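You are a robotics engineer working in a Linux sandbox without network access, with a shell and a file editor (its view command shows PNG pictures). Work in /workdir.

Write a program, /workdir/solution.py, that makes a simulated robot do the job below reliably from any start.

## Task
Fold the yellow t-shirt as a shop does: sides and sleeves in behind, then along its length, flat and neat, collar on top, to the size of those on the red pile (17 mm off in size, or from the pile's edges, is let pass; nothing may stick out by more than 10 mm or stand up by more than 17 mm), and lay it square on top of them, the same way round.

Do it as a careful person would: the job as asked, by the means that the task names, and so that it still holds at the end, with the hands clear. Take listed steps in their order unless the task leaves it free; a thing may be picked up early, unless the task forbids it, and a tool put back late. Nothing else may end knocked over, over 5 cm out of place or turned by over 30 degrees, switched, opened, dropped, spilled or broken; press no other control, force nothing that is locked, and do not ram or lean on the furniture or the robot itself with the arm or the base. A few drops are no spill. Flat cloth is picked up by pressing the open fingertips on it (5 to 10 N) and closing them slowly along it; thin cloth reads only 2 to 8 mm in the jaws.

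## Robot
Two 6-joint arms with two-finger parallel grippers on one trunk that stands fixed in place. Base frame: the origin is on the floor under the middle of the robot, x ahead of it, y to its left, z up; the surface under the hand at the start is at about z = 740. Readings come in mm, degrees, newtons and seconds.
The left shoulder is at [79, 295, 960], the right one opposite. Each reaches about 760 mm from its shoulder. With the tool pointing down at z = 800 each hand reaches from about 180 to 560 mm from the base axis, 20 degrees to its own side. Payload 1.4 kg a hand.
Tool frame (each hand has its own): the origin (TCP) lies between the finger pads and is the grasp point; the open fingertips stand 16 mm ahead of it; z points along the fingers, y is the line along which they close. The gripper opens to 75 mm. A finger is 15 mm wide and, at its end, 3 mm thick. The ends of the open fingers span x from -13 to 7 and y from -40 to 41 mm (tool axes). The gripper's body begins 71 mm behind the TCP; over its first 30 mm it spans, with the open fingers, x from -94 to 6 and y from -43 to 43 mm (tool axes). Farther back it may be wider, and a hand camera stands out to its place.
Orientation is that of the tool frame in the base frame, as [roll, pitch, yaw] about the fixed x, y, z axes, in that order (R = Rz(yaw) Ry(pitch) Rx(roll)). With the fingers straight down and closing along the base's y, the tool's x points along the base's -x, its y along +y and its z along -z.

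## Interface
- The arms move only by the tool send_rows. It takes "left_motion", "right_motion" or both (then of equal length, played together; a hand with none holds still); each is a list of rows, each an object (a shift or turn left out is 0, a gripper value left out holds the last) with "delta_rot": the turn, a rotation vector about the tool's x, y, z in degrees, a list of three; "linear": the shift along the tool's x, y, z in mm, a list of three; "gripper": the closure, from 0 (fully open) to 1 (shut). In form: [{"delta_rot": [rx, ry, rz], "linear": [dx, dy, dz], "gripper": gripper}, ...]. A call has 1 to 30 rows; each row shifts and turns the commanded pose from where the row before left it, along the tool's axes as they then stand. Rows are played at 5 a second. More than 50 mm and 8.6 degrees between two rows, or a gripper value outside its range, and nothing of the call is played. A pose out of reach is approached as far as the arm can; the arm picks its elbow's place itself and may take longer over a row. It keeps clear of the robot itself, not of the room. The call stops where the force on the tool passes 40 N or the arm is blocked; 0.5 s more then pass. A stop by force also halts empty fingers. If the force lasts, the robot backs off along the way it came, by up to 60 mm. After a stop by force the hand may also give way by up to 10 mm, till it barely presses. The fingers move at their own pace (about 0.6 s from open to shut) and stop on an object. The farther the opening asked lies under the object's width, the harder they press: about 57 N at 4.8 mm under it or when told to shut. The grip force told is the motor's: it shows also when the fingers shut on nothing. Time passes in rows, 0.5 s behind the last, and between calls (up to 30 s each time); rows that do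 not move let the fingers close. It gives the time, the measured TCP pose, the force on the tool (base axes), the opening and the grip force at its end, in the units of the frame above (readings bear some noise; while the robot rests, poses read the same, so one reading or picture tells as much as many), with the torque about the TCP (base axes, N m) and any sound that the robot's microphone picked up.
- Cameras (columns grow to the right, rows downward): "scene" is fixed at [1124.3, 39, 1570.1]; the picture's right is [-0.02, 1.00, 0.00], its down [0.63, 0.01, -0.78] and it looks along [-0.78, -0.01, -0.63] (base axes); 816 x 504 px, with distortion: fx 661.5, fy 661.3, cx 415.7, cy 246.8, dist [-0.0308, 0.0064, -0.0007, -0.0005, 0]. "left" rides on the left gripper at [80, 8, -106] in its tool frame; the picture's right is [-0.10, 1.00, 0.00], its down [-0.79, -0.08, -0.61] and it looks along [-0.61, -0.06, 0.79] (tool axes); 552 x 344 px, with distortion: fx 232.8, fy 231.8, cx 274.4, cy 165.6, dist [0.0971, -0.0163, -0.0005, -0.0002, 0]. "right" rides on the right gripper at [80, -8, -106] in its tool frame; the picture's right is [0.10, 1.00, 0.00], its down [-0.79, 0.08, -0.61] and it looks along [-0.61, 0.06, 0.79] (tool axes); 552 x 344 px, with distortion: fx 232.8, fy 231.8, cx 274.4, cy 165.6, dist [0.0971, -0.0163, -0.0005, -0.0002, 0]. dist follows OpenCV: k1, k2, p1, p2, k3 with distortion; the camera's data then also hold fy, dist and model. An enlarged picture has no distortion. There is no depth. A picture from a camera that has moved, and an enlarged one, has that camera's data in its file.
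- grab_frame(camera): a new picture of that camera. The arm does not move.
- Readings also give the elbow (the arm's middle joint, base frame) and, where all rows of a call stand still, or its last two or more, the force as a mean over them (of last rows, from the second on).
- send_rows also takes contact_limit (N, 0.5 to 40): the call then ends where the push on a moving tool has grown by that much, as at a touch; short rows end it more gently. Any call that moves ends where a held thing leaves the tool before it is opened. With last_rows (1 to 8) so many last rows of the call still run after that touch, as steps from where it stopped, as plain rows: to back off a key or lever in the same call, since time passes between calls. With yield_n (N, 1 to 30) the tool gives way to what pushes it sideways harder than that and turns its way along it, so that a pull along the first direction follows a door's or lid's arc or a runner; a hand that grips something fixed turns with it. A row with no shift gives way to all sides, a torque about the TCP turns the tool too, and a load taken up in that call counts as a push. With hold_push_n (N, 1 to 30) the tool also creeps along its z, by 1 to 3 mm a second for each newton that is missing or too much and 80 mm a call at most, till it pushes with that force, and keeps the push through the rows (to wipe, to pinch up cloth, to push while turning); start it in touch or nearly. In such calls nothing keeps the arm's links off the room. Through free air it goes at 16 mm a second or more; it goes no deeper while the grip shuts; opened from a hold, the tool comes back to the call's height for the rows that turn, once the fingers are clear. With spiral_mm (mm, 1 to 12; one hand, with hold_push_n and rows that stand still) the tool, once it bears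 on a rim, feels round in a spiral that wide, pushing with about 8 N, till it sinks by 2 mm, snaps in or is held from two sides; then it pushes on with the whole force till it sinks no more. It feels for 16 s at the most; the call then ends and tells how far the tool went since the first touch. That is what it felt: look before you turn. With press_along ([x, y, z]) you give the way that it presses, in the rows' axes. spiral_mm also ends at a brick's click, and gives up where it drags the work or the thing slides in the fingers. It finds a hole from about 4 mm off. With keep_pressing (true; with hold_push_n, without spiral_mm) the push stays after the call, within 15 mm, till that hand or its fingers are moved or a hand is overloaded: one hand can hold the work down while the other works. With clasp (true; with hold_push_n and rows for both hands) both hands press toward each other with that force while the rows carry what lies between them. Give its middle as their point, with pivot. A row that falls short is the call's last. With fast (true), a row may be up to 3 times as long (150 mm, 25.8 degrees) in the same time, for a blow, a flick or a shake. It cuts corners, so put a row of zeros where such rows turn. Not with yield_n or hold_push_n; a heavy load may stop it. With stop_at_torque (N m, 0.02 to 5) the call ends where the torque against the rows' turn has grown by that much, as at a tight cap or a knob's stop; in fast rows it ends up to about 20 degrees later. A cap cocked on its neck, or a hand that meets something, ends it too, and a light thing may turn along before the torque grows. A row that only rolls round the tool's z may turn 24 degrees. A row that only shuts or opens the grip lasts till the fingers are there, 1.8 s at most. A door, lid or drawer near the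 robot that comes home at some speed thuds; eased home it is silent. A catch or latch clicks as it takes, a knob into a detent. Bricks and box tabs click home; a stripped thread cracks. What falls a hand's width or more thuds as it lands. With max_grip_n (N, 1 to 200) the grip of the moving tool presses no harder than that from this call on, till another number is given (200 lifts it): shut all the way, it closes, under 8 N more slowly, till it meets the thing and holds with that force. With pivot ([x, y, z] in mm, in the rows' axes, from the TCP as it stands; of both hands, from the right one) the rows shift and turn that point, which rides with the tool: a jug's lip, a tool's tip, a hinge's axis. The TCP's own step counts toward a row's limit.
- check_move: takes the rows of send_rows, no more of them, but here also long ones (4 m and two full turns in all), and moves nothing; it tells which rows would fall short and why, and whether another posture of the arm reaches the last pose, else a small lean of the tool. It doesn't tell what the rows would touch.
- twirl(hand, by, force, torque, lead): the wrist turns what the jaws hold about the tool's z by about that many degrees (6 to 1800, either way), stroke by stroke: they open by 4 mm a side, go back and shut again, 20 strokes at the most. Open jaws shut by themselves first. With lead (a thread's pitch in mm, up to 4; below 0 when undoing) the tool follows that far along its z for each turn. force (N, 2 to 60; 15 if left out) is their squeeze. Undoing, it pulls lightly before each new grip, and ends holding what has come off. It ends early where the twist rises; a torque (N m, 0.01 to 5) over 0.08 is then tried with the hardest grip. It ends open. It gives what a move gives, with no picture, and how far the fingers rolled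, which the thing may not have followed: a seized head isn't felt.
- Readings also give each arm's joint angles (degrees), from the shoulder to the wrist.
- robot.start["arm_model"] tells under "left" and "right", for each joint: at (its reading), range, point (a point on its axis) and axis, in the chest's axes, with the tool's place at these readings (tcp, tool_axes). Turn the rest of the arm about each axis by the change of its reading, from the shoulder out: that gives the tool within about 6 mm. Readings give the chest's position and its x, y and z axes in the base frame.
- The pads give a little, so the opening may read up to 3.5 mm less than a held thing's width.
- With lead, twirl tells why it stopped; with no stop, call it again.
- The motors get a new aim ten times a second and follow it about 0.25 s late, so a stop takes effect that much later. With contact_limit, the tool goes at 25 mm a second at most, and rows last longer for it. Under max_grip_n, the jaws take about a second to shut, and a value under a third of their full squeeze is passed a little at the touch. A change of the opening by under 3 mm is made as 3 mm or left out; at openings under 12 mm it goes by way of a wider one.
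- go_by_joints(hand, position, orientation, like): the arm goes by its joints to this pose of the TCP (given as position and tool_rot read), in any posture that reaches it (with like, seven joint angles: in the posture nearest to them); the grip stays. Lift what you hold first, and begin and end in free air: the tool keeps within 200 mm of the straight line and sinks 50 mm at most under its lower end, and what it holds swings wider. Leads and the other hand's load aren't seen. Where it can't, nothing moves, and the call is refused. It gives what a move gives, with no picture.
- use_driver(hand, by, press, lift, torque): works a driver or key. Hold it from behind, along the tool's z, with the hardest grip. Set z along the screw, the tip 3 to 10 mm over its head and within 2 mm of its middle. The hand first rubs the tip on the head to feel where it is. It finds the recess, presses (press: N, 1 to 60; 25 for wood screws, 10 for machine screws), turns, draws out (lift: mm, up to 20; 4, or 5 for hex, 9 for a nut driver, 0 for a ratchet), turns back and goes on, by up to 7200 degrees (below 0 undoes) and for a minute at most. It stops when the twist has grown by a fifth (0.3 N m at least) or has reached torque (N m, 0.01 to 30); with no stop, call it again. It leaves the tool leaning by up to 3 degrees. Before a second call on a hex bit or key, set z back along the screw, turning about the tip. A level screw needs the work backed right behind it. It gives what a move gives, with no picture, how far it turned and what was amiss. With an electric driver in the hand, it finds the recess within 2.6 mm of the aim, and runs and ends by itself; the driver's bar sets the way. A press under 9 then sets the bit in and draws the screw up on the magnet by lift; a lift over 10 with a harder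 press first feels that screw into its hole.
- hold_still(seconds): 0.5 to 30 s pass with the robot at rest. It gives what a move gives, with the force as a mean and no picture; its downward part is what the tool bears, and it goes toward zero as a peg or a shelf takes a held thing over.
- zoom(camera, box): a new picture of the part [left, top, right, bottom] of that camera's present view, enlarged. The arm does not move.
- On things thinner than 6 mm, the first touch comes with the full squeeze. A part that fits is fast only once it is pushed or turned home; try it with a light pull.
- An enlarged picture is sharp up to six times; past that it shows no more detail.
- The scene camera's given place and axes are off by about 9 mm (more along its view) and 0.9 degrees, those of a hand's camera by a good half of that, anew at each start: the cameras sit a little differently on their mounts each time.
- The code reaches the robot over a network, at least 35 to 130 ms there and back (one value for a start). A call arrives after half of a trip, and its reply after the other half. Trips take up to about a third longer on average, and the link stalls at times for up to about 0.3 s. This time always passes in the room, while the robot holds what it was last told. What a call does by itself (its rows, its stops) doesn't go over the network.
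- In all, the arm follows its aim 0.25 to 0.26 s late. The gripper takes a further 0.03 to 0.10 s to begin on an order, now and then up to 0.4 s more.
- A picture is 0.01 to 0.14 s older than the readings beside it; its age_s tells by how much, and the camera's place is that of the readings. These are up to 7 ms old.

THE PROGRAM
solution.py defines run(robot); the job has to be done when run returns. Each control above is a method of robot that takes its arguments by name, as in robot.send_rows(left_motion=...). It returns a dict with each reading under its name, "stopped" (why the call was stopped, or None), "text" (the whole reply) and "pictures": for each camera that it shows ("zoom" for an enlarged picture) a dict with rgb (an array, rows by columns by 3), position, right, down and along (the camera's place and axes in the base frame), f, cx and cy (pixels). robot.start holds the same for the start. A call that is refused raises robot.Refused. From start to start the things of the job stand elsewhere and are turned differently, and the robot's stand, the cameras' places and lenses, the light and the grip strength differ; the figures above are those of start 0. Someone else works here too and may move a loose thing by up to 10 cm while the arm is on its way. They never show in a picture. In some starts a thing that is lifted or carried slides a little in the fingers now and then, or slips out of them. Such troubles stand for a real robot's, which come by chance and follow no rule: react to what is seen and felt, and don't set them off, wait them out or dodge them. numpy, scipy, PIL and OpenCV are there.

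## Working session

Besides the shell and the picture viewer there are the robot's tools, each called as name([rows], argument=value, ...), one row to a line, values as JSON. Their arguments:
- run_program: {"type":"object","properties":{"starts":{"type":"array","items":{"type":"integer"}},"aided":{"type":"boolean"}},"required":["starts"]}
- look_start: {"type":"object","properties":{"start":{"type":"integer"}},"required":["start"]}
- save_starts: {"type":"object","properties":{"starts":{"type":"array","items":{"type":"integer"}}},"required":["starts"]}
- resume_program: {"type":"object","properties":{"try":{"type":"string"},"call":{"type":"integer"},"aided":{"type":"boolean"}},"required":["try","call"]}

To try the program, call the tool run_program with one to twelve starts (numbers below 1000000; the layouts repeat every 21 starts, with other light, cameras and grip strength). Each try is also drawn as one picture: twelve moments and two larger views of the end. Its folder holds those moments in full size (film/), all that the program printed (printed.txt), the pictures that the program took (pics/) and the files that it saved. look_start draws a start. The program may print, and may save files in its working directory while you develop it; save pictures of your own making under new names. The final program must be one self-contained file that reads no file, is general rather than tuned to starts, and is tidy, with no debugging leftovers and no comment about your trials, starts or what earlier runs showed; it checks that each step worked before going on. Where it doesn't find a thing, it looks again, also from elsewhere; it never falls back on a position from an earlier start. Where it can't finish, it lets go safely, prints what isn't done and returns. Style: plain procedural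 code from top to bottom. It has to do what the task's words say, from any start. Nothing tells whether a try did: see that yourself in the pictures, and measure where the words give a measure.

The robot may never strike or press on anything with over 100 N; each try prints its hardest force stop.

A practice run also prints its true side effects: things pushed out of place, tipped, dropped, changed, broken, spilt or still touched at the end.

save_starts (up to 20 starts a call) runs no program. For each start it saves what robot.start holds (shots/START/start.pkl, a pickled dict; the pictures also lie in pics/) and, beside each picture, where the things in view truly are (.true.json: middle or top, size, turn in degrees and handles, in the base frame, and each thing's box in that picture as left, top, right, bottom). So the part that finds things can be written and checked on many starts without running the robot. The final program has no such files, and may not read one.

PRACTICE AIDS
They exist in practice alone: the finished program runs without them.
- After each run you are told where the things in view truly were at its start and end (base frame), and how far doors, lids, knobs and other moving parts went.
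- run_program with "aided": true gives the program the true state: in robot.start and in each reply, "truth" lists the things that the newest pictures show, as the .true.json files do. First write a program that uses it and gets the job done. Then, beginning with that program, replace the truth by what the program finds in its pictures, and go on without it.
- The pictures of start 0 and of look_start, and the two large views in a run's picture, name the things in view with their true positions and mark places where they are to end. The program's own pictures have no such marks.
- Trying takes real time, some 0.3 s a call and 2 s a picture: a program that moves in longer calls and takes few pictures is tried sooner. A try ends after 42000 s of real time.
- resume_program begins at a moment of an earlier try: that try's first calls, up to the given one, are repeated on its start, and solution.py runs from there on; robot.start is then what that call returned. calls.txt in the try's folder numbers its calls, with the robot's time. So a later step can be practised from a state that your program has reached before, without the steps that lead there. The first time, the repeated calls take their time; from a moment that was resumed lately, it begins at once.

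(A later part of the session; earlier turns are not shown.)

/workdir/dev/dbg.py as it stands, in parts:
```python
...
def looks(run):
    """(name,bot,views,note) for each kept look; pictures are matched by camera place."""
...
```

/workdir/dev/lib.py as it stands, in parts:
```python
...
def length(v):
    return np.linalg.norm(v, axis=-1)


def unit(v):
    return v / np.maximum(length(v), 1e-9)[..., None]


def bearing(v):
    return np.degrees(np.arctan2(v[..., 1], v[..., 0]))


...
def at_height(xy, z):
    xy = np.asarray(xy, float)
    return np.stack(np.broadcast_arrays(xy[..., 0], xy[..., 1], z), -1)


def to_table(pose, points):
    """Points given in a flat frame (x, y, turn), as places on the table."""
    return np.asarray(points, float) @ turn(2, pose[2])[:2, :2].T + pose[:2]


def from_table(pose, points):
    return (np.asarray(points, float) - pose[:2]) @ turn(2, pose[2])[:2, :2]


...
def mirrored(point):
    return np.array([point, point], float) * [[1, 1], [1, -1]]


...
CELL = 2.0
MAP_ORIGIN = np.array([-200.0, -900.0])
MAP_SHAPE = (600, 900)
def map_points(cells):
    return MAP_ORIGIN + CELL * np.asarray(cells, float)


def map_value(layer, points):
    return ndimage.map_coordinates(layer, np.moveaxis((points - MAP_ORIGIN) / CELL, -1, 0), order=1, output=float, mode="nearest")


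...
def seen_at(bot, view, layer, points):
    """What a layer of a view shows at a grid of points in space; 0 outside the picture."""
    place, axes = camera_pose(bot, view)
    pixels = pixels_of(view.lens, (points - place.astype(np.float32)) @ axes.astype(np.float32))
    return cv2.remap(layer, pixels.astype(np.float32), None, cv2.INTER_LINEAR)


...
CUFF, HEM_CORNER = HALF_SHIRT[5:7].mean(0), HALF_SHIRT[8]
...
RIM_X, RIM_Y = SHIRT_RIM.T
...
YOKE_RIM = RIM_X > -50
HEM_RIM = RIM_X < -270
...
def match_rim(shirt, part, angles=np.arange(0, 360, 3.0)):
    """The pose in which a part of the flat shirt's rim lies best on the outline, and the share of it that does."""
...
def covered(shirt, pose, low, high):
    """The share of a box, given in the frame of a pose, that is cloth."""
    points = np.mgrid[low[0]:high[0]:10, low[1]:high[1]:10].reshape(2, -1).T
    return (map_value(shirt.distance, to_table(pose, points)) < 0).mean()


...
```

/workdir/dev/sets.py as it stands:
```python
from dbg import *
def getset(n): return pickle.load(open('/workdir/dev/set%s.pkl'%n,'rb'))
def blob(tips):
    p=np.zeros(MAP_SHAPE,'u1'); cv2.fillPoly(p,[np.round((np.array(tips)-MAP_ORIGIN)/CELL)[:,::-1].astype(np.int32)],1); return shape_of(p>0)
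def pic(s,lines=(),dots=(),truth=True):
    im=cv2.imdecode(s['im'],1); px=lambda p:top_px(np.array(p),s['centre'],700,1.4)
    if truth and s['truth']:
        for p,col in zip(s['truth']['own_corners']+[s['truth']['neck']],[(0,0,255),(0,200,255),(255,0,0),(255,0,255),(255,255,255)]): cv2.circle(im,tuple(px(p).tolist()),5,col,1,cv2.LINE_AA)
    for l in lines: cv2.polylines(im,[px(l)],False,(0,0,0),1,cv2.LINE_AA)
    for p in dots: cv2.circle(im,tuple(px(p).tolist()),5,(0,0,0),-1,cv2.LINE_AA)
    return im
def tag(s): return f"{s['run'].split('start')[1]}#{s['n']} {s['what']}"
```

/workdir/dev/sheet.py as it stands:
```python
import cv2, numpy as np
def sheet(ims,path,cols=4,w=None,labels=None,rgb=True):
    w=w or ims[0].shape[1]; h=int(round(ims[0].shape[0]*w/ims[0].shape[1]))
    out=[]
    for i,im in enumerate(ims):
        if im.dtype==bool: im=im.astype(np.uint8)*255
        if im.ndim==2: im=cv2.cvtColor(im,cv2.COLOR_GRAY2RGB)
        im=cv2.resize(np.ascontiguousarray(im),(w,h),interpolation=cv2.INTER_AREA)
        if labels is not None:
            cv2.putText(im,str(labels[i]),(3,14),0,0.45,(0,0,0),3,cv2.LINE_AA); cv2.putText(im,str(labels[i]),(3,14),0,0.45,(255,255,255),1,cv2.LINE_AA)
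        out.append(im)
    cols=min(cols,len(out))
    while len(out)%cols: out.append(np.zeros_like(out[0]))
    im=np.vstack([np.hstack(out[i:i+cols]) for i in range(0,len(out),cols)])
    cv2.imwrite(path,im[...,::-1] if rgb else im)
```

```bash
cd /workdir/dev; cat > t_neck.py <<'E'
from sets import *
from multiprocessing import Pool
S=getset('016')
top=RIM_X>-200
PARTS={'neck':(RIM_X>-30),'yoke':YOKE_RIM,'L':top&(RIM_Y>-90),'R':top&(RIM_Y<90),'top':top,'hem':HEM_RIM,'hemL':(RIM_X<-425)|(RIM_X<-300)&(RIM_Y>0),'hemR':(RIM_X<-425)|(RIM_X<-300)&(RIM_Y<0)}
def one(s):
    sh=blob(s['outline']); r={}
    if len(sh.points)*4<58000: return None
    for k,p in PARTS.items():
        pose,share=match_rim(sh,p); r[k]=(pose,share)
    return r
if __name__=='__main__':
    with Pool(2) as p: R=p.map(one,S)
    pickle.dump(R,open('neckR.pkl','wb'))
    for s,r in zip(S,R):
        if r is None or s['what'].split()[0] in('side','slide','length','nudge','turn'): continue
        t=s['truth']; sh=blob(s['outline']); n=np.array(t['neck'][:2]); hc=np.array(t['own_corners'])[:2,:2]
        o=f"{tag(s):24s} A{len(sh.points)*4//1000:4d} nd{map_value(sh.distance,n[None])[0]:4.0f} "
        for k,(pose,share) in r.items():
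            if 'hem' in k: c=to_table(pose,mirrored(HEM_CORNER)); ok=min(length(c-hc).max(),length(c[::-1]-hc).max())<40
            else: ok=length(from_table(pose,n)-[-15,0])<25
            o+=f" {k}{'+' if ok else ' '}{share*100:.0f}"
        print(o)
E
time ./py t_neck.py
```

```text
0#86 line                A  59 nd -16  neck 59 yoke 55 L 46 R 43 top 32 hem 49 hemL 49 hemR 47
0#140 ends               A  65 nd   1  neck 75 yoke 64 L 53 R 53 top 32 hem 54 hemL 72 hemR 75
0#152 line               A  61 nd -74  neck 72 yoke 72 L 41 R 60 top 39 hem 35 hemL 51 hemR 50
0#164 ends               A  84 nd  -1  neck+91 yoke+91 L 42 R+84 top+60 hem 48 hemL 74 hemR 69
0#178 shoulders missed   A  81 nd   1  neck+86 yoke+86 L+47 R+78 top+57 hem 51 hemL 70 hemR 68
0#236 ends               A  78 nd   1  neck+84 yoke+83 L 42 R+73 top+52 hem 53 hemL 76 hemR 66
0#251 shoulders          A 104 nd -29  neck 62 yoke 46 L 47 R 46 top 29 hem 55 hemL 65 hemR 69
2#80 ends                A  83 nd -23  neck 56 yoke 44 L 53 R 53 top 32 hem+72 hemL 80 hemR+89
2#95 line                A  59 nd -55  neck 74 yoke 68 L 53 R 49 top 37 hem 39 hemL 56 hemR 49
2#110 ends               A  83 nd   0  neck+97 yoke+90 L+86 R 42 top+58 hem 50 hemL 67 hemR 67
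2#125 shoulders          A 111 nd -81  neck 56 yoke 42 L 55 R 55 top 38 hem+90 hemL+93 hemR+92
2#137 hem                A 132 nd  -1  neck+88 yoke+76 L 53 R 52 top 36 hem+86 hemL+86 hemR+93
2#178 ends               A  87 nd  -1  neck 71 yoke 69 L+53 R 54 top+49 hem 55 hemL 79 hemR 64
2#196 line               A  59 nd   0  neck 65 yoke 52 L 42 R 50 top 33 hem 33 hemL 46 hemR 49
2#223 ends               A  76 nd -16  neck 62 yoke 45 L 55 R 55 top 34 hem+74 hemL+94 hemR 84
2#238 hem                A 133 nd  -1  neck+88 yoke+81 L+62 R 53 top+39 hem+81 hemL 84 hemR+91
2#255 shoulders          A 127 nd -53  neck 63 yoke 52 L 51 R 54 top 33 hem+94 hemL+96 hemR+96
2#267 hem                A 130 nd   0  neck+88 yoke+72 L 52 R 53 top 42 hem+89 hemL+92 hemR+94
4#80 ends                A  83 nd   0  neck 72 yoke+69 L 46 R+70 top+45 hem 46 hemL 63 hemR 59
4#98 shoulders           A 123 nd   1  neck+94 yoke+89 L 53 R 55 top+39 hem+78 hemL+81 hemR+81
4#112 hem                A 117 nd  -2  neck 66 yoke+53 L 53 R 52 top 35 hem 66 hemL 79 hemR 80
4#136 line               A  61 nd  -6  neck 65 yoke 58 L 46 R 43 top 30 hem 43 hemL 64 hemR 63
4#151 ends               A 111 nd -98  neck 60 yoke 47 L 53 R 53 top 32 hem 80 hemL 82 hemR+90
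4#163 hem                A 114 nd  -1  neck+72 yoke+56 L 50 R 51 top 37 hem+74 hemL 88 hemR+87
4#190 line               A  58 nd -64  neck 60 yoke 49 L 50 R 42 top 31 hem 45 hemL 65 hemR 65
4#202 ends               A  62 nd   0  neck+73 yoke+68 L+67 R 39 top+45 hem 49 hemL 68 hemR 67
4#229 ends               A 110 nd   0  neck+91 yoke+91 L+81 R+85 top+81 hem 46 hemL 64 hemR 62
4#244 shoulders          A 136 nd   0  neck+74 yoke+79 L 52 R 52 top+39 hem+95 hemL+96 hemR+95
5#92 ends                A  87 nd -35  neck 68 yoke 62 L 48 R 46 top 26 hem 61 hemL 84 hemR 67
5#116 ends               A 116 nd   2  neck 65 yoke 50 L 55 R 51 top 35 hem+72 hemL+90 hemR+90
5#128 hem                A 123 nd  -1  neck+73 yoke 61 L+67 R 53 top+39 hem+66 hemL 82 hemR+85
5#164 ends               A  73 nd  -1  neck 74 yoke 61 L 53 R 47 top+32 hem 44 hemL 65 hemR 64
5#179 line               A  64 nd -31  neck 82 yoke 72 L 49 R 53 top 43 hem 49 hemL 66 hemR 72
5#191 ends               A  89 nd   0  neck+79 yoke+71 L+76 R 40 top+54 hem 55 hemL 68 hemR 77
5#206 shoulders          A 134 nd  -1  neck+83 yoke+85 L+65 R 56 top+54 hem+89 hemL+91 hemR+98
5#224 sleeve             A 128 nd   0  neck+88 yoke+90 L+68 R 58 top+57 hem+90 hemL+90 hemR+98
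5#239 sleeve             A 134 nd  -2  neck+93 yoke+93 L+77 R+69 top+67 hem+91 hemL+92 hemR+98
6#71 line                A  72 nd   5  neck 69 yoke 55 L 44 R 54 top 29 hem 48 hemL 69 hemR 68
6#86 ends                A  89 nd   1  neck+84 yoke+86 L 44 R+78 top+55 hem 50 hemL 70 hemR 66
6#101 shoulders          A 127 nd   2  neck+85 yoke+78 L 55 R 51 top+34 hem+66 hemL+80 hemR+87
6#114 sleeve missed      A 128 nd   0  neck+87 yoke+80 L 53 R 52 top+35 hem+70 hemL+86 hemR+88
6#128 sleeve             A 130 nd   1  neck+90 yoke+90 L 53 R+66 top+52 hem+79 hemL+80 hemR+86
7#107 line               A  61 nd -19  neck+67 yoke 53 L 52 R 48 top 32 hem 52 hemL 75 hemR 65
7#119 ends               A 113 nd   1  neck+94 yoke+93 L+77 R+79 top+75 hem 49 hemL 71 hemR 63
7#134 shoulders          A 122 nd   0  neck+69 yoke+73 L 47 R 52 top+35 hem 58 hemL 72 hemR 75
7#151 shoulders          A 139 nd   1  neck+94 yoke+87 L 52 R+71 top+50 hem+93 hemL+92 hemR+94
7#165 sleeve             A 125 nd   0  neck+94 yoke+92 L 50 R+80 top+57 hem+87 hemL+96 hemR+95
7#179 hem                A 147 nd  -1  neck+96 yoke+94 L+83 R+87 top+83 hem+93 hemL+94 hemR+93
7#202 shoulders          A 138 nd   3  neck+93 yoke+91 L+57 R+56 top+49 hem+89 hemL+87 hemR+89
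7#216 sleeve             A 127 nd   0  neck+89 yoke+83 L+55 R+81 top+58 hem+84 hemL+90 hemR+94
7#231 hem                A 140 nd  -1  neck+96 yoke+96 L+53 R+60 top+49 hem+93 hemL+95 hemR+93
7#247 shoulders          A 122 nd -39  neck 63 yoke 53 L 54 R 53 top 41 hem 57 hemL 75 hemR+72
7#271 ends               A  83 nd -46  neck 57 yoke 47 L 49 R 46 top 28 hem 59 hemL 85 hemR+72
8#71 line                A  73 nd -25  neck 65 yoke 60 L 49 R 56 top 33 hem 50 hemL 64 hemR 65
8#86 ends                A  82 nd  -2  neck+83 yoke+72 L 48 R+72 top+47 hem 52 hemL 67 hemR 75
8#104 shoulders          A 112 nd -70  neck 60 yoke 51 L 53 R 55 top 33 hem+86 hemL+87 hemR+92
8#116 hem                A 122 nd  -1  neck 74 yoke 67 L 54 R 54 top 37 hem+88 hemL+92 hemR+86
8#155 ends               A 104 nd-118  neck 55 yoke 44 L 52 R 52 top 33 hem+85 hemL+86 hemR+84
8#170 hem                A 126 nd   0  neck+71 yoke 65 L 51 R 53 top 38 hem+85 hemL 87 hemR+86
8#212 ends               A  73 nd  -1  neck+74 yoke+73 L+71 R 51 top+47 hem 49 hemL 68 hemR 66
8#230 shoulders          A 112 nd -59  neck 59 yoke 44 L 54 R 54 top 33 hem+88 hemL+91 hemR+89
8#242 hem                A 133 nd  -1  neck+83 yoke+72 L 55 R 55 top 41 hem+92 hemL+94 hemR+95
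9#92 ends                A  86 nd -14  neck 59 yoke 42 L 54 R 54 top 33 hem+71 hemL+89 hemR 79
9#143 ends               A  78 nd   0  neck+97 yoke+97 L+53 R+84 top+62 hem 44 hemL 63 hemR 59
9#164 shoulders          A 122 nd   1  neck+88 yoke+79 L 52 R 50 top 38 hem+60 hemL+78 hemR+74
9#176 line               A  58 nd -15  neck 62 yoke 57 L 52 R 46 top 35 hem 48 hemL 66 hemR 69
9#188 ends               A 100 nd   1  neck+97 yoke+95 L+69 R+88 top+71 hem 46 hemL 65 hemR 66
9#203 shoulders          A 116 nd   4  neck+87 yoke+78 L 55 R 55 top 36 hem+62 hemL+83 hemR+84
9#230 ends               A  58 nd  -3  neck+64 yoke+56 L 36 R+60 top+37 hem 55 hemL 79 hemR 68
9#281 line               A  61 nd -29  neck 65 yoke 58 L 54 R 65 top 38 hem 44 hemL 62 hemR 65
10#83 ends               A  78 nd   4  neck+93 yoke+86 L 49 R+81 top+54 hem 46 hemL 65 hemR 60
10#100 shoulders         A 135 nd   1  neck+95 yoke+93 L 55 R+60 top+48 hem+90 hemL+93 hemR+93
10#115 sleeve            A 118 nd   0  neck+94 yoke+93 L 56 R+59 top+48 hem+75 hemL+85 hemR+91
10#133 shoulders         A 138 nd   1  neck+95 yoke+92 L 55 R+59 top+48 hem+82 hemL+90 hemR+89
10#148 sleeve lost       A 128 nd   1  neck+96 yoke+88 L 55 R+83 top+61 hem+77 hemL+90 hemR+90
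10#163 hem               A 136 nd   0  neck+94 yoke+92 L 53 R+56 top+45 hem+94 hemL+96 hemR+96
10#177 sleeve            A 138 nd   1  neck+93 yoke+89 L+54 R+64 top+51 hem+94 hemL+95 hemR+98
10#192 sleeve            A 138 nd  -1  neck+91 yoke+86 L+54 R+60 top+49 hem+90 hemL+95 hemR+97
12#68 ends               A  86 nd -13  neck+74 yoke+66 L+56 R 41 top+35 hem 51 hemL 56 hemR 56
12#83 shoulders          A  90 nd -72  neck 67 yoke 55 L 45 R 52 top 31 hem 53 hemL 68 hemR 73
12#98 line               A  60 nd -30  neck 67 yoke 57 L 41 R 42 top 26 hem 44 hemL 60 hemR 63
12#113 ends              A  77 nd   1  neck+81 yoke+70 L 39 R+73 top+43 hem 49 hemL 66 hemR 67
12#131 shoulders         A 129 nd   1  neck+91 yoke+82 L 54 R 55 top 36 hem+92 hemL+97 hemR+93
12#146 sleeve            A 107 nd   1  neck+95 yoke+88 L 51 R 53 top+37 hem+86 hemL+95 hemR+93
12#164 shoulders         A 122 nd   1  neck+92 yoke+83 L 52 R 51 top 36 hem+70 hemL 85 hemR+86
12#179 sleeve            A 109 nd   1  neck+92 yoke+85 L 53 R 52 top+36 hem+74 hemL+73 hemR+83
12#197 shoulders         A 116 nd   2  neck+94 yoke+82 L 53 R 53 top 37 hem 59 hemL 78 hemR 70
12#263 ends              A  84 nd   0  neck+71 yoke 70 L 49 R+70 top+43 hem 48 hemL 67 hemR 68
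16#86 ends               A  92 nd   1  neck+92 yoke+92 L+45 R+84 top+60 hem 56 hemL 78 hemR 69
16#164 ends              A 101 nd   2  neck 64 yoke+69 L+68 R+52 top+63 hem 48 hemL 66 hemR 66
16#209 ends              A 107 nd-110  neck 61 yoke 49 L 54 R 53 top 31 hem+89 hemL+97 hemR+96
16#221 hem               A 140 nd   1  neck+90 yoke+89 L+59 R 53 top+44 hem+64 hemL 76 hemR+84
16#241 shoulders         A 139 nd   4  neck+79 yoke+79 L+46 R 53 top+40 hem 62 hemL 82 hemR+68
16#256 shoulders         A 137 nd  -1  neck+89 yoke+84 L+56 R 51 top+43 hem+84 hemL+93 hemR+87
16#273 sleeve missed     A 129 nd  -1  neck 80 yoke+77 L 53 R 54 top+39 hem+74 hemL+89 hemR 81
20#95 ends               A  58 nd  -2  neck 69 yoke 55 L+46 R 39 top 37 hem 51 hemL 67 hemR 72
20#107 line              A  71 nd -74  neck 74 yoke 77 L 56 R 47 top 41 hem 35 hemL 51 hemR 47
20#122 shoulders         A  99 nd   1  neck 83 yoke 71 L 46 R+59 top 35 hem 53 hemL 64 hemR 78
20#161 ends              A 101 nd  -1  neck 71 yoke+67 L+55 R+63 top+60 hem 49 hemL 67 hemR 67
20#179 shoulders         A 134 nd   0  neck+71 yoke+72 L 54 R+67 top+45 hem+86 hemL+86 hemR+86
20#193 sleeve missed     A 133 nd   0  neck+71 yoke+72 L 53 R+66 top+46 hem+87 hemL+90 hemR+88
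20#208 sleeve            A 137 nd   0  neck+80 yoke+84 L+57 R+70 top+60 hem+89 hemL+88 hemR+90
real	0m31.602s
user	0m59.151s
sys	0m0.722s
```

```bash
cd /workdir/dev; cat > t_neck2.py <<'E'
from sets import *
S=getset('016')+[dict(s,what='A') for s in []]
def even_outline(shirt, step=4.0):
    ring = np.vstack([shirt.outline, shirt.outline[:1]])
    along = np.r_[0, np.cumsum(length(np.diff(ring, axis=0)))]
    return np.stack([np.interp(np.arange(0, along[-1] - step / 2, step), along, x) for x in ring.T], 1)
def find_neck(shirt):
    ring = even_outline(shirt)
    steps = np.arange(-28, 29)
    best=(np.inf,)
    for half in range(10, 16):
        p = ring[(np.arange(len(ring))[:, None] + steps) % len(ring)]
        a, b = p[:, 28 - half], p[:, 28 + half]
        across = unit(b - a)
        x, y = (((p - (a + b)[:, None] / 2) * axis[:, None]).sum(-1) for axis in (across[:, ::-1] * [1, -1], across))
        w = length(b - a)[:, None] / 2
        bases = np.stack([(np.abs(steps) < half) * (1 - (y / w) ** 2), (steps < -half) * (-y - w), (steps > half) * (y - w)], -1)
        fit = -(bases * x[..., None]).sum(1) / ((bases ** 2).sum(1)+1e-9)
        fit = np.clip(fit, [9, 0.3, 0.3], [24, 1.0, 1.0])
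        res = x + (bases * fit[:, None]).sum(-1)
        wt = np.where(np.abs(steps)<=half+2,1,0.35)
        err = np.sqrt(((res*wt) ** 2).mean(1))+np.abs(w[:,0]-50)/25
        i = err.argmin()
        if err[i] < best[0]: best = err[i], np.r_[(a[i] + b[i]) / 2, bearing(across[i]) - 90], fit[i], w[i,0]
    return best
if __name__=='__main__':
  out=[]
  for s in S:
    if s['what'].split()[0] in('side','slide','length','nudge','turn'): continue
    t=s['truth']; sh=blob(s['outline']); n=np.array(t['neck'][:2]); e,pose,fit,w=find_neck(sh)
    out.append((e,f"{tag(s):24s} A{len(sh.points)*4//1000:4d} nd{map_value(sh.distance,n[None])[0]:4.0f} err {e:.1f} {'+' if length(from_table(pose,n)-[-15,0])<25 else ' '} {fit} w{w:.0f} cov {covered(sh,pose,(-130,-90),(-45,90)):.2f}"))
  for e,o in sorted(out):
    if e<2.6 or '+' in o: print(o)
E
time ./py t_neck2.py
```

```text
5#191 ends               A  89 nd   0 err 0.5 + [9.5 0.5 0.6] w50 cov 1.00
8#242 hem                A 133 nd  -1 err 0.6 + [9.2 0.5 0.5] w51 cov 1.00
7#179 hem                A 147 nd  -1 err 0.6 + [12.7  0.3  0.4] w49 cov 1.00
16#86 ends               A  92 nd   1 err 0.6 + [12.7  0.5  0.5] w50 cov 1.00
12#164 shoulders         A 122 nd   1 err 0.6 + [10.4  0.4  0.3] w50 cov 1.00
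16#221 hem               A 140 nd   1 err 0.6 + [10.7  0.5  0.5] w50 cov 1.00
7#231 hem                A 140 nd  -1 err 0.6 + [12.1  0.4  0.3] w50 cov 1.00
9#188 ends               A 100 nd   1 err 0.6 + [12.1  0.5  0.5] w54 cov 1.00
2#267 hem                A 130 nd   0 err 0.7 + [11.8  0.5  0.4] w50 cov 1.00
8#86 ends                A  82 nd  -2 err 0.7 + [9.4 0.5 0.5] w50 cov 1.00
10#163 hem               A 136 nd   0 err 0.7 + [12.2  0.4  0.5] w50 cov 1.00
5#224 sleeve             A 128 nd   0 err 0.7 + [11.   0.6  0.4] w50 cov 1.00
10#192 sleeve            A 138 nd  -1 err 0.7 + [12.2  0.4  0.4] w49 cov 1.00
10#100 shoulders         A 135 nd   1 err 0.7 + [12.7  0.4  0.4] w49 cov 1.00
9#164 shoulders          A 122 nd   1 err 0.7 + [9.4 0.5 0.4] w51 cov 1.00
10#177 sleeve            A 138 nd   1 err 0.7 + [13.   0.3  0.5] w49 cov 1.00
0#164 ends               A  84 nd  -1 err 0.7 + [11.2  0.5  0.4] w50 cov 1.00
10#133 shoulders         A 138 nd   1 err 0.7 + [12.2  0.5  0.3] w50 cov 1.00
4#229 ends               A 110 nd   0 err 0.7 + [11.6  0.5  0.5] w50 cov 1.00
10#148 sleeve lost       A 128 nd   1 err 0.8 + [13.6  0.4  0.4] w49 cov 1.00
12#197 shoulders         A 116 nd   2 err 0.8 + [13.1  0.4  0.4] w49 cov 1.00
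12#131 shoulders         A 129 nd   1 err 0.8 + [10.8  0.4  0.5] w49 cov 1.00
2#238 hem                A 133 nd  -1 err 0.8 + [11.2  0.3  0.5] w46 cov 1.00
7#119 ends               A 113 nd   1 err 0.8 + [12.5  0.5  0.5] w53 cov 1.00
20#193 sleeve missed     A 133 nd   0 err 0.8 + [9.7 0.6 0.5] w50 cov 1.00
5#239 sleeve             A 134 nd  -2 err 0.8 + [9.9 0.4 0.5] w50 cov 1.00
8#170 hem                A 126 nd   0 err 0.8 + [9.  0.5 0.6] w50 cov 1.00
7#151 shoulders          A 139 nd   1 err 0.8 + [13.2  0.3  0.4] w49 cov 1.00
9#143 ends               A  78 nd   0 err 0.9 + [16.   0.5  0.5] w52 cov 1.00
6#128 sleeve             A 130 nd   1 err 0.9 + [13.8  0.6  0.3] w49 cov 1.00
10#115 sleeve            A 118 nd   0 err 0.9 + [13.4  0.5  0.5] w53 cov 1.00
5#206 shoulders          A 134 nd  -1 err 0.9 + [12.2  0.6  0.5] w50 cov 1.00
4#98 shoulders           A 123 nd   1 err 1.0 + [11.5  0.5  0.3] w50 cov 1.00
20#179 shoulders         A 134 nd   0 err 1.0 + [10.9  0.7  0.5] w49 cov 1.00
2#137 hem                A 132 nd  -1 err 1.0 + [9.5 0.5 0.4] w53 cov 1.00
10#83 ends               A  78 nd   4 err 1.0 + [13.6  0.4  0.4] w49 cov 1.00
6#86 ends                A  89 nd   1 err 1.0 + [9.  0.5 0.4] w46 cov 1.00
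20#208 sleeve            A 137 nd   0 err 1.0 + [9.6 0.5 0.5] w49 cov 1.00
0#178 shoulders missed   A  81 nd   1 err 1.1 + [13.3  0.7  0.4] w52 cov 1.00
6#114 sleeve missed      A 128 nd   0 err 1.1 + [14.4  0.7  0.3] w49 cov 1.00
12#146 sleeve            A 107 nd   1 err 1.1 + [12.3  0.4  0.5] w53 cov 1.00
6#101 shoulders          A 127 nd   2 err 1.1 + [14.8  0.8  0.3] w49 cov 1.00
7#202 shoulders          A 138 nd   3 err 1.1 + [11.8  0.3  0.3] w50 cov 1.00
5#128 hem                A 123 nd  -1 err 1.2 + [9.  0.4 0.6] w47 cov 1.00
7#165 sleeve             A 125 nd   0 err 1.3 + [12.4  0.3  0.4] w49 cov 1.00
2#110 ends               A  83 nd   0 err 1.3 + [14.1  0.5  0.4] w52 cov 1.00
7#216 sleeve             A 127 nd   0 err 1.3 + [11.5  0.3  0.3] w49 cov 1.00
9#131 line               A  54 nd -12 err 1.3   [9.  0.3 0.6] w45 cov 1.00
5#104 line               A  46 nd   1 err 1.4 + [9.  0.3 0.3] w43 cov 0.99
12#179 sleeve            A 109 nd   1 err 1.4 + [11.2  0.4  0.4] w52 cov 1.00
20#161 ends              A 101 nd  -1 err 1.4 + [9.  0.6 0.5] w47 cov 1.00
4#244 shoulders          A 136 nd   0 err 1.4 + [9.2 0.7 0.5] w50 cov 1.00
12#113 ends              A  77 nd   1 err 1.4 + [17.6  0.4  0.3] w51 cov 0.94
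16#256 shoulders         A 137 nd  -1 err 1.4 + [15.3  0.3  0.3] w48 cov 1.00
8#116 hem                A 122 nd  -1 err 1.4 + [9.  0.8 1. ] w51 cov 1.00
9#203 shoulders          A 116 nd   4 err 1.5 + [9.5 0.3 0.4] w50 cov 1.00
5#164 ends               A  73 nd  -1 err 1.6 + [9.  0.4 0.6] w47 cov 1.00
4#163 hem                A 114 nd  -1 err 1.7 + [11.3  1.   0.4] w50 cov 0.99
4#44 heap                A  31 nd -15 err 1.7   [9.6 0.3 0.5] w50 cov 0.99
5#179 line               A  64 nd -31 err 1.7   [14.5  0.3  0.7] w53 cov 1.00
7#58 line missed         A  31 nd -13 err 1.8   [10.2  0.3  0.5] w49 cov 0.98
20#122 shoulders         A  99 nd   1 err 1.8   [13.1  0.3  0.3] w48 cov 1.00
4#112 hem                A 117 nd  -2 err 1.8 + [9.6 0.4 0.8] w42 cov 1.00
8#143 line               A  50 nd -29 err 1.8   [9.  0.3 0.6] w50 cov 0.99
9#62 line                A  38 nd -48 err 1.9   [9.2 1.  0.3] w46 cov 0.99
9#47 heap                A  29 nd -13 err 1.9   [9.9 0.3 0.6] w50 cov 0.99
2#44 heap                A  32 nd -12 err 1.9   [9.  0.3 0.5] w50 cov 1.00
12#44 heap               A  31 nd -10 err 1.9   [10.5  0.3  0.4] w49 cov 0.99
4#80 ends                A  83 nd   0 err 1.9 + [9.  0.6 0.4] w47 cov 1.00
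9#230 ends               A  58 nd  -3 err 1.9 + [15.7  0.3  0.6] w48 cov 0.78
9#77 line                A  53 nd -21 err 1.9   [9.  0.5 0.5] w50 cov 0.59
0#47 heap                A  29 nd  -8 err 2.0   [9.  0.4 0.5] w49 cov 0.99
10#44 heap               A  31 nd -14 err 2.0   [9.  0.3 0.6] w50 cov 1.00
12#56 line               A  53 nd -27 err 2.0   [13.9  0.3  0.3] w57 cov 1.00
7#47 heap                A  31 nd -10 err 2.0   [10.6  0.3  0.4] w49 cov 0.99
0#125 line               A  57 nd -21 err 2.0   [15.   1.   0.5] w48 cov 0.99
5#56 line                A  51 nd -54 err 2.0   [11.6  0.3  0.3] w45 cov 0.67
16#119 ends              A  52 nd -43 err 2.0   [9.  1.  0.4] w46 cov 0.93
6#44 heap                A  31 nd -10 err 2.0   [9.1 0.4 0.4] w49 cov 0.99
16#273 sleeve missed     A 129 nd  -1 err 2.0   [9.5 0.3 0.8] w49 cov 1.00
9#254 line               A  43 nd   1 err 2.0 + [14.6  0.3  0.3] w57 cov 0.75
2#196 line               A  59 nd   0 err 2.1   [9.  0.8 0.4] w47 cov 0.93
16#149 line              A  51 nd  -2 err 2.1   [11.3  0.3  0.7] w56 cov 1.00
20#47 heap               A  32 nd -10 err 2.1   [10.5  0.3  0.4] w49 cov 0.99
5#80 line                A  47 nd -14 err 2.1   [9.  0.3 0.5] w47 cov 0.88
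0#236 ends               A  78 nd   1 err 2.1   [9.  0.7 0.4] w59 cov 0.88
4#202 ends               A  62 nd   0 err 2.1   [14.   0.3  0.3] w53 cov 0.62
12#209 line              A  45 nd -28 err 2.2   [9.  0.3 0.3] w54 cov 0.59
8#212 ends               A  73 nd  -1 err 2.2   [13.3  0.3  0.3] w53 cov 0.88
4#217 line               A  57 nd  -1 err 2.2 + [9.  0.3 1. ] w50 cov 0.99
5#116 ends               A 116 nd   2 err 2.2 + [11.8  0.4  0.3] w45 cov 1.00
16#44 heap               A  31 nd -13 err 2.2   [9.  0.3 0.5] w47 cov 0.99
5#92 ends                A  87 nd -35 err 2.3   [12.1  1.   0.3] w52 cov 0.99
16#241 shoulders         A 139 nd   4 err 2.3 + [9.  0.4 0.5] w42 cov 1.00
8#197 line               A  50 nd -41 err 2.3   [13.1  0.7  0.3] w48 cov 0.81
0#140 ends               A  65 nd   1 err 2.3   [9.  0.3 0.4] w46 cov 0.98
2#208 line               A  55 nd -33 err 2.3   [14.   0.3  0.9] w56 cov 0.78
16#104 line              A  57 nd  -8 err 2.4   [10.4  0.8  1. ] w45 cov 0.90
2#95 line                A  59 nd -55 err 2.4   [9.  0.4 0.3] w51 cov 0.94
12#248 line              A  56 nd  -4 err 2.4   [9.  0.3 0.3] w54 cov 0.57
20#289 line              A  41 nd  -9 err 2.4 + [14.8  0.3  0.3] w50 cov 0.92
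6#59 line                A  47 nd -36 err 2.4   [16.8  0.4  0.3] w47 cov 0.73
5#44 heap                A  30 nd  -7 err 2.4   [11.   0.3  0.4] w48 cov 0.98
20#83 line               A  52 nd  -4 err 2.4   [9.  0.3 0.3] w53 cov 0.99
0#113 line               A  51 nd  -3 err 2.4   [9.  0.3 0.8] w47 cov 0.97
5#152 line               A  46 nd  -3 err 2.5   [9.  0.3 0.3] w51 cov 0.81
7#107 line               A  61 nd -19 err 2.5 + [10.6  0.3  0.5] w58 cov 1.00
8#44 heap                A  29 nd -11 err 2.6   [14.   1.   0.7] w48 cov 0.99
9#242 line               A  48 nd -48 err 2.6   [15.1  0.8  1. ] w46 cov 0.83
4#56 line                A  48 nd -44 err 2.6   [13.7  0.3  0.3] w57 cov 0.65
4#136 line               A  61 nd  -6 err 2.7 + [9.  0.3 0.3] w59 cov 1.00
12#263 ends              A  84 nd   0 err 2.7 + [9.  0.6 0.3] w47 cov 1.00
12#68 ends               A  86 nd -13 err 2.8 + [9.8 0.3 0.7] w53 cov 1.00
12#221 line              A  53 nd -19 err 2.8 + [9.2 0.3 0.3] w58 cov 0.98
16#164 ends              A 101 nd   2 err 3.0 + [9.  0.5 1. ] w43 cov 1.00
20#277 ends              A  46 nd  -5 err 3.1 + [9.  0.3 0.3] w58 cov 0.83
real	0m4.552s
user	0m4.499s
sys	0m0.293s
```

```bash
cd /workdir/dev; ./py - <<'E'
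from t_neck2 import *
want=['2#178','4#202','8#212','12#263','16#164','0#236','4#80','20#161','4#112','4#163','8#116','5#128','9#203','12#197','7#134','7#247']
ims=[];lab=[]
for w in want:
    s=[s for s in S if tag(s).split()[0]==w][0]; sh=blob(s['outline']); e,pose,fit,ww=find_neck(sh)
    ims.append(pic(s,[s['outline']],[pose[:2]])); lab.append(tag(s)+' %.1f'%e)
sheet(ims,'/workdir/view/a.png',4,480,labels=lab)
E
```

```text
(no output)
```

View /workdir/view/a.png

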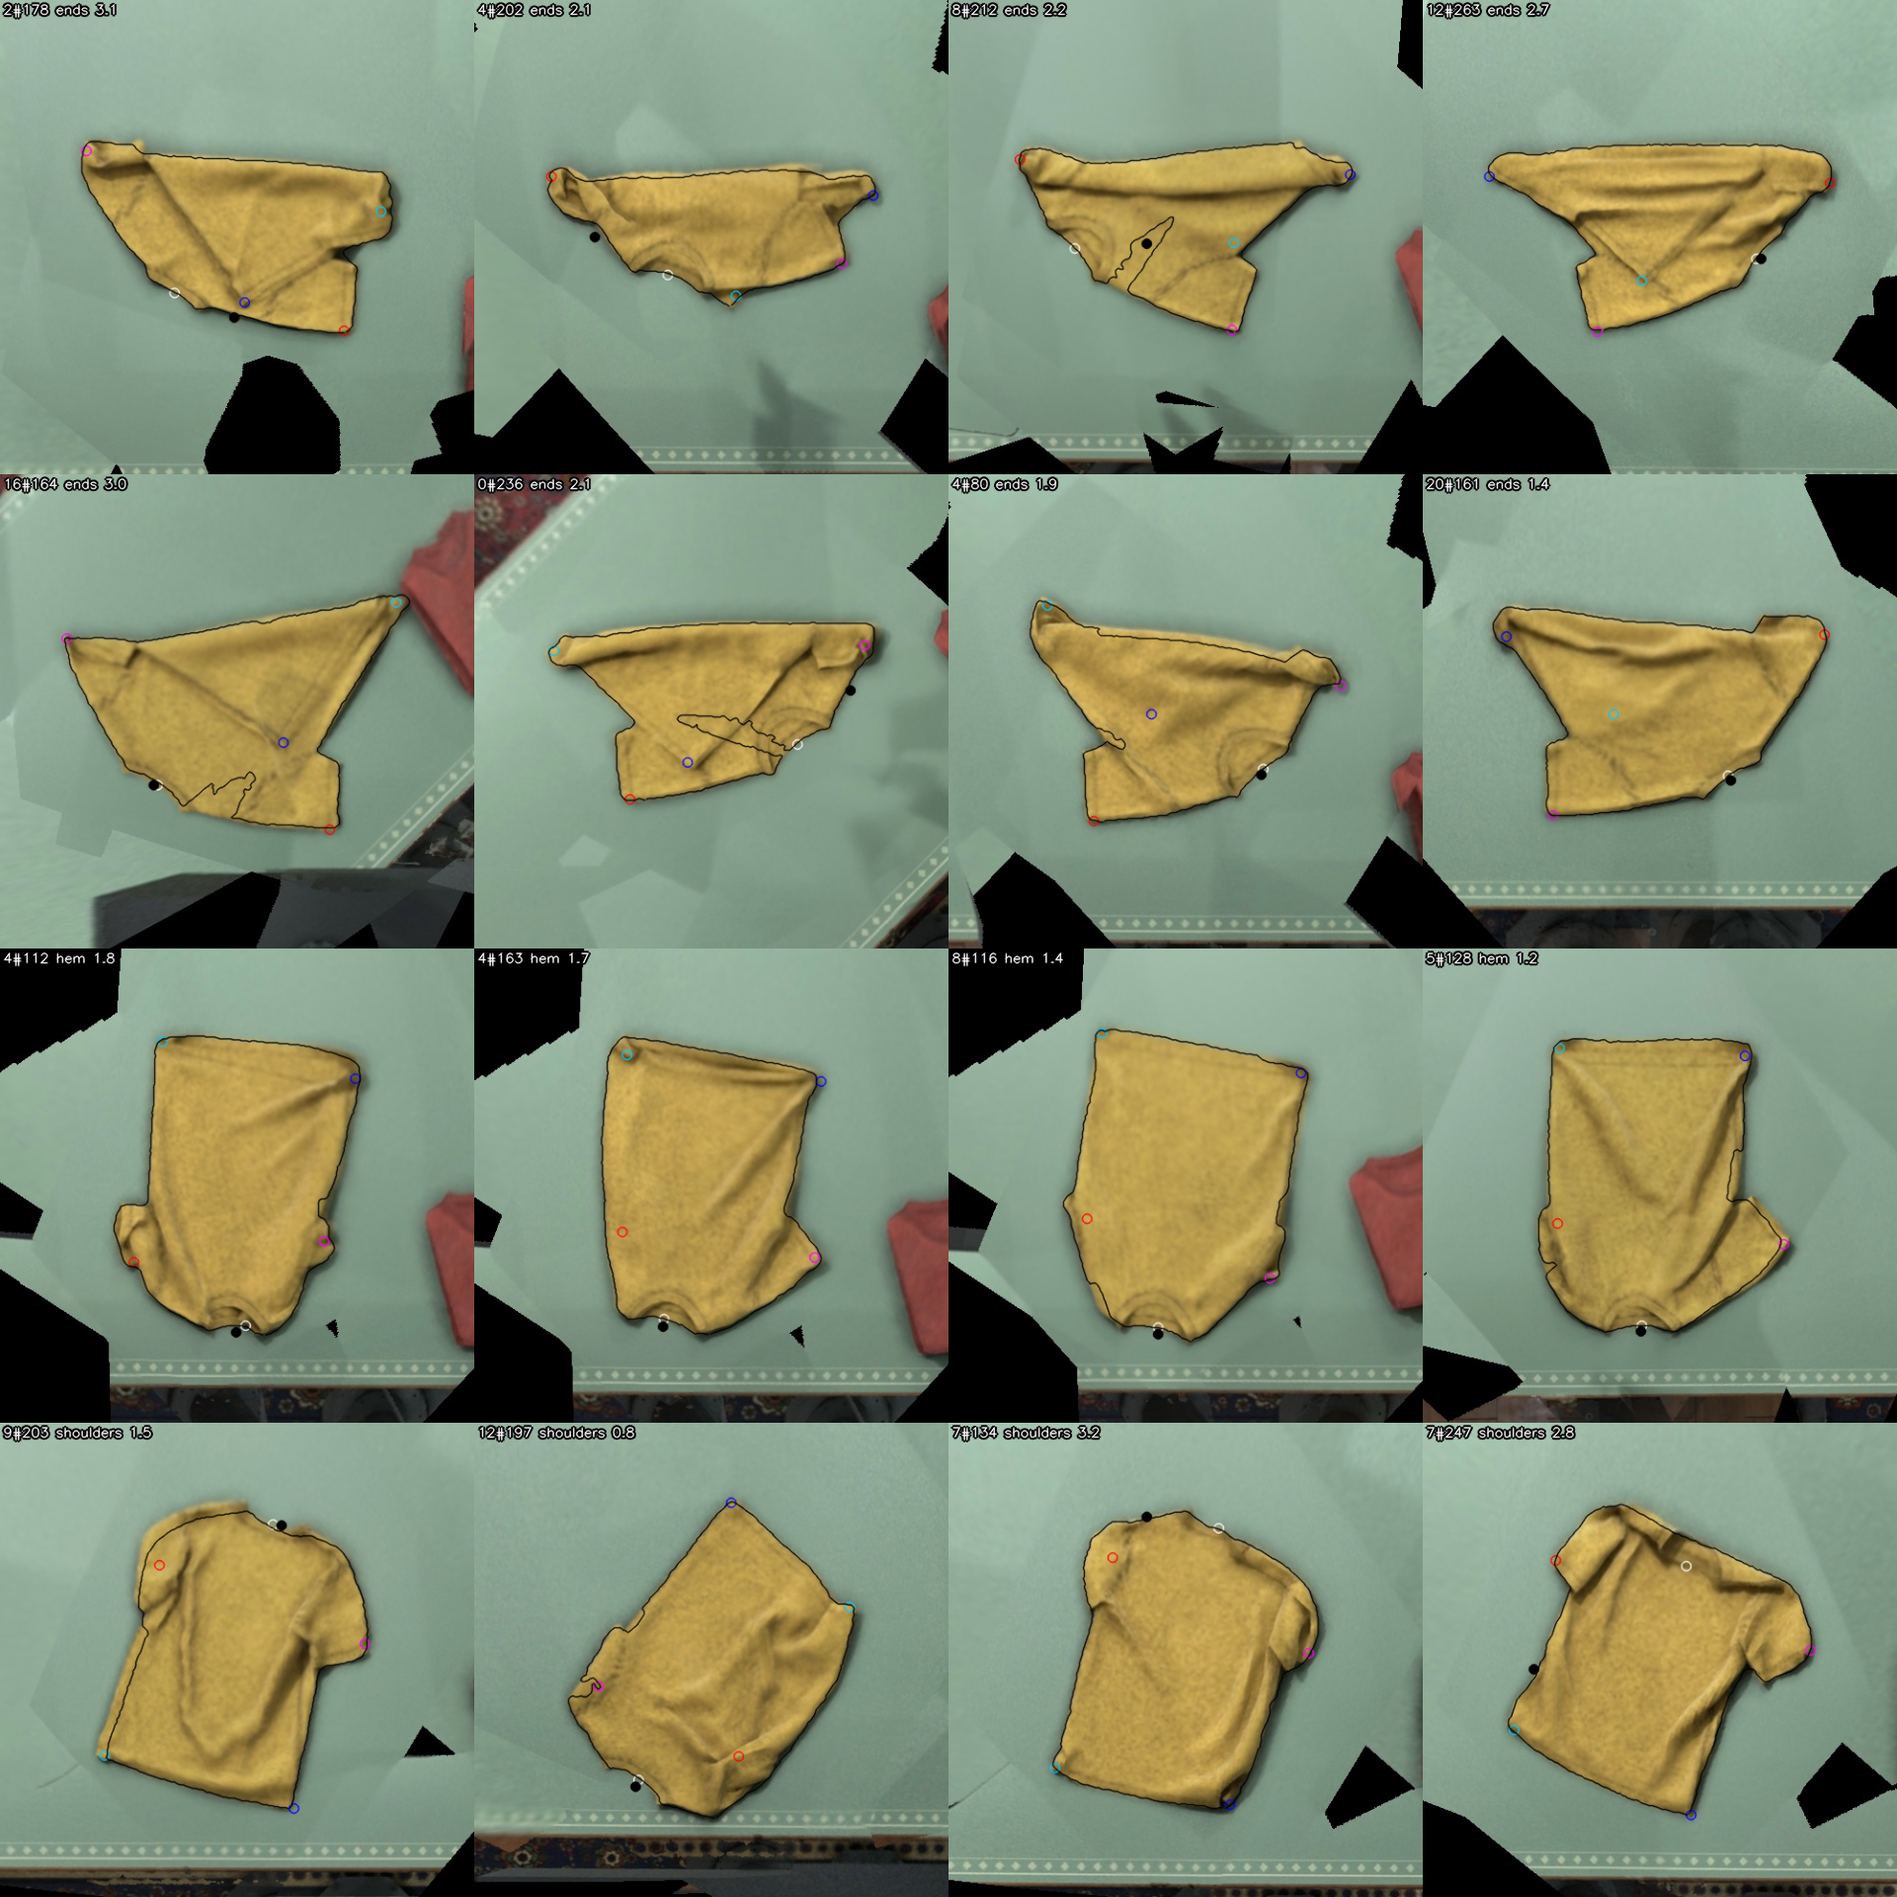

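```bash
cd /workdir/dev; ./py - <<'E'
from dbg import *
ims=[];lab=[]
for r,n in (('016_start8',212),('016_start16',164),('016_start0',236),('016_start9',203),('016_start5',128)):
    name,bot,views,k=[l for l in looks(r) if l[3]['n']==n][0]
    sc=[]
    o=k['outline']; 
    hull=cv2.convexHull(o.astype('f4'))[:,0]
    p=np.zeros(MAP_SHAPE,'u1'); cv2.fillPoly(p,[np.round((o-MAP_ORIGIN)/CELL)[:,::-1].astype(np.int32)],1)
    points = at_height(map_points(np.moveaxis(np.indices(MAP_SHAPE), 0, -1)), 743).astype(np.float32)
    sh=[seen_at(bot,v,v.masks,points)>[230,127,127] for v in views]
    votes=sum(s[...,1].astype(int) for s in sh)
    bad=[(s[...,0]&(votes>=2)).sum() for s in sh]; print(r,n,bad,[v.camera for v in views],[v.nudge for v in views])
    v=views[int(np.argmax(bad))]
    ims+=[cv2.resize(v.rgb,(552,344)),cv2.resize(v.masks,(552,344))]; lab+=[f'{r} {n} {v.camera}','']
sheet(ims,'/workdir/view/a.png',4,480,labels=lab)
E
```

```text
016_start8 212 [np.int64(183), np.int64(422), np.int64(210), np.int64(487), np.int64(194), np.int64(410), np.int64(885)] ['scene', 'left', 'right', 'left', 'right', 'left', 'right'] [array([0., 0., 0.]), array([-0. ,  0.2, -0. ]), array([ 0.1,  0.3, -0. ]), array([-0.,  0.,  0.]), array([0.1, 0.2, 0. ]), array([-0., -0., -0.]), array([-0.1,  0.3, -0.1])]
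016_start16 164 [np.int64(96), np.int64(893), np.int64(384), np.int64(895), np.int64(326), np.int64(1419), np.int64(483)] ['scene', 'left', 'right', 'left', 'right', 'left', 'right'] [array([0., 0., 0.]), array([-0.,  0.,  0.]), array([ 0.1, -0.1, -0.1]), array([ 0.,  0., -0.]), array([0.1, 0. , 0.1]), array([0.1, 0.1, 0.1]), array([ 0.1, -0.1,  0.2])]
016_start0 236 [np.int64(813), np.int64(116), np.int64(128), np.int64(575), np.int64(250), np.int64(150), np.int64(110)] ['scene', 'left', 'right', 'left', 'right', 'left', 'right'] [array([0., 0., 0.]), array([-0.,  0.,  0.]), array([ 0.,  0., -0.]), array([0., 0., 0.]), array([0.1, 0.1, 0.2]), array([0. , 0.1, 0.1]), array([ 0.1, -0.1,  0. ])]
016_start9 203 [np.int64(2934), np.int64(252), np.int64(325), np.int64(436), np.int64(141)] ['scene', 'left', 'right', 'left', 'right'] [array([0., 0., 0.]), array([-0.1,  0.1,  0.1]), array([ 0.1, -0.1, -0. ]), array([-0.1,  0. , -0. ]), array([ 0.1, -0.1,  0.1])]
016_start5 128 [np.int64(1165), np.int64(535), np.int64(131), np.int64(349), np.int64(240)] ['scene', 'left', 'right', 'left', 'right'] [array([0., 0., 0.]), array([-0.1, -0.1, -0.1]), array([-0.2,  0.4, -0.1]), array([0., 0., 0.]), array([-0.,  0.,  0.])]
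```

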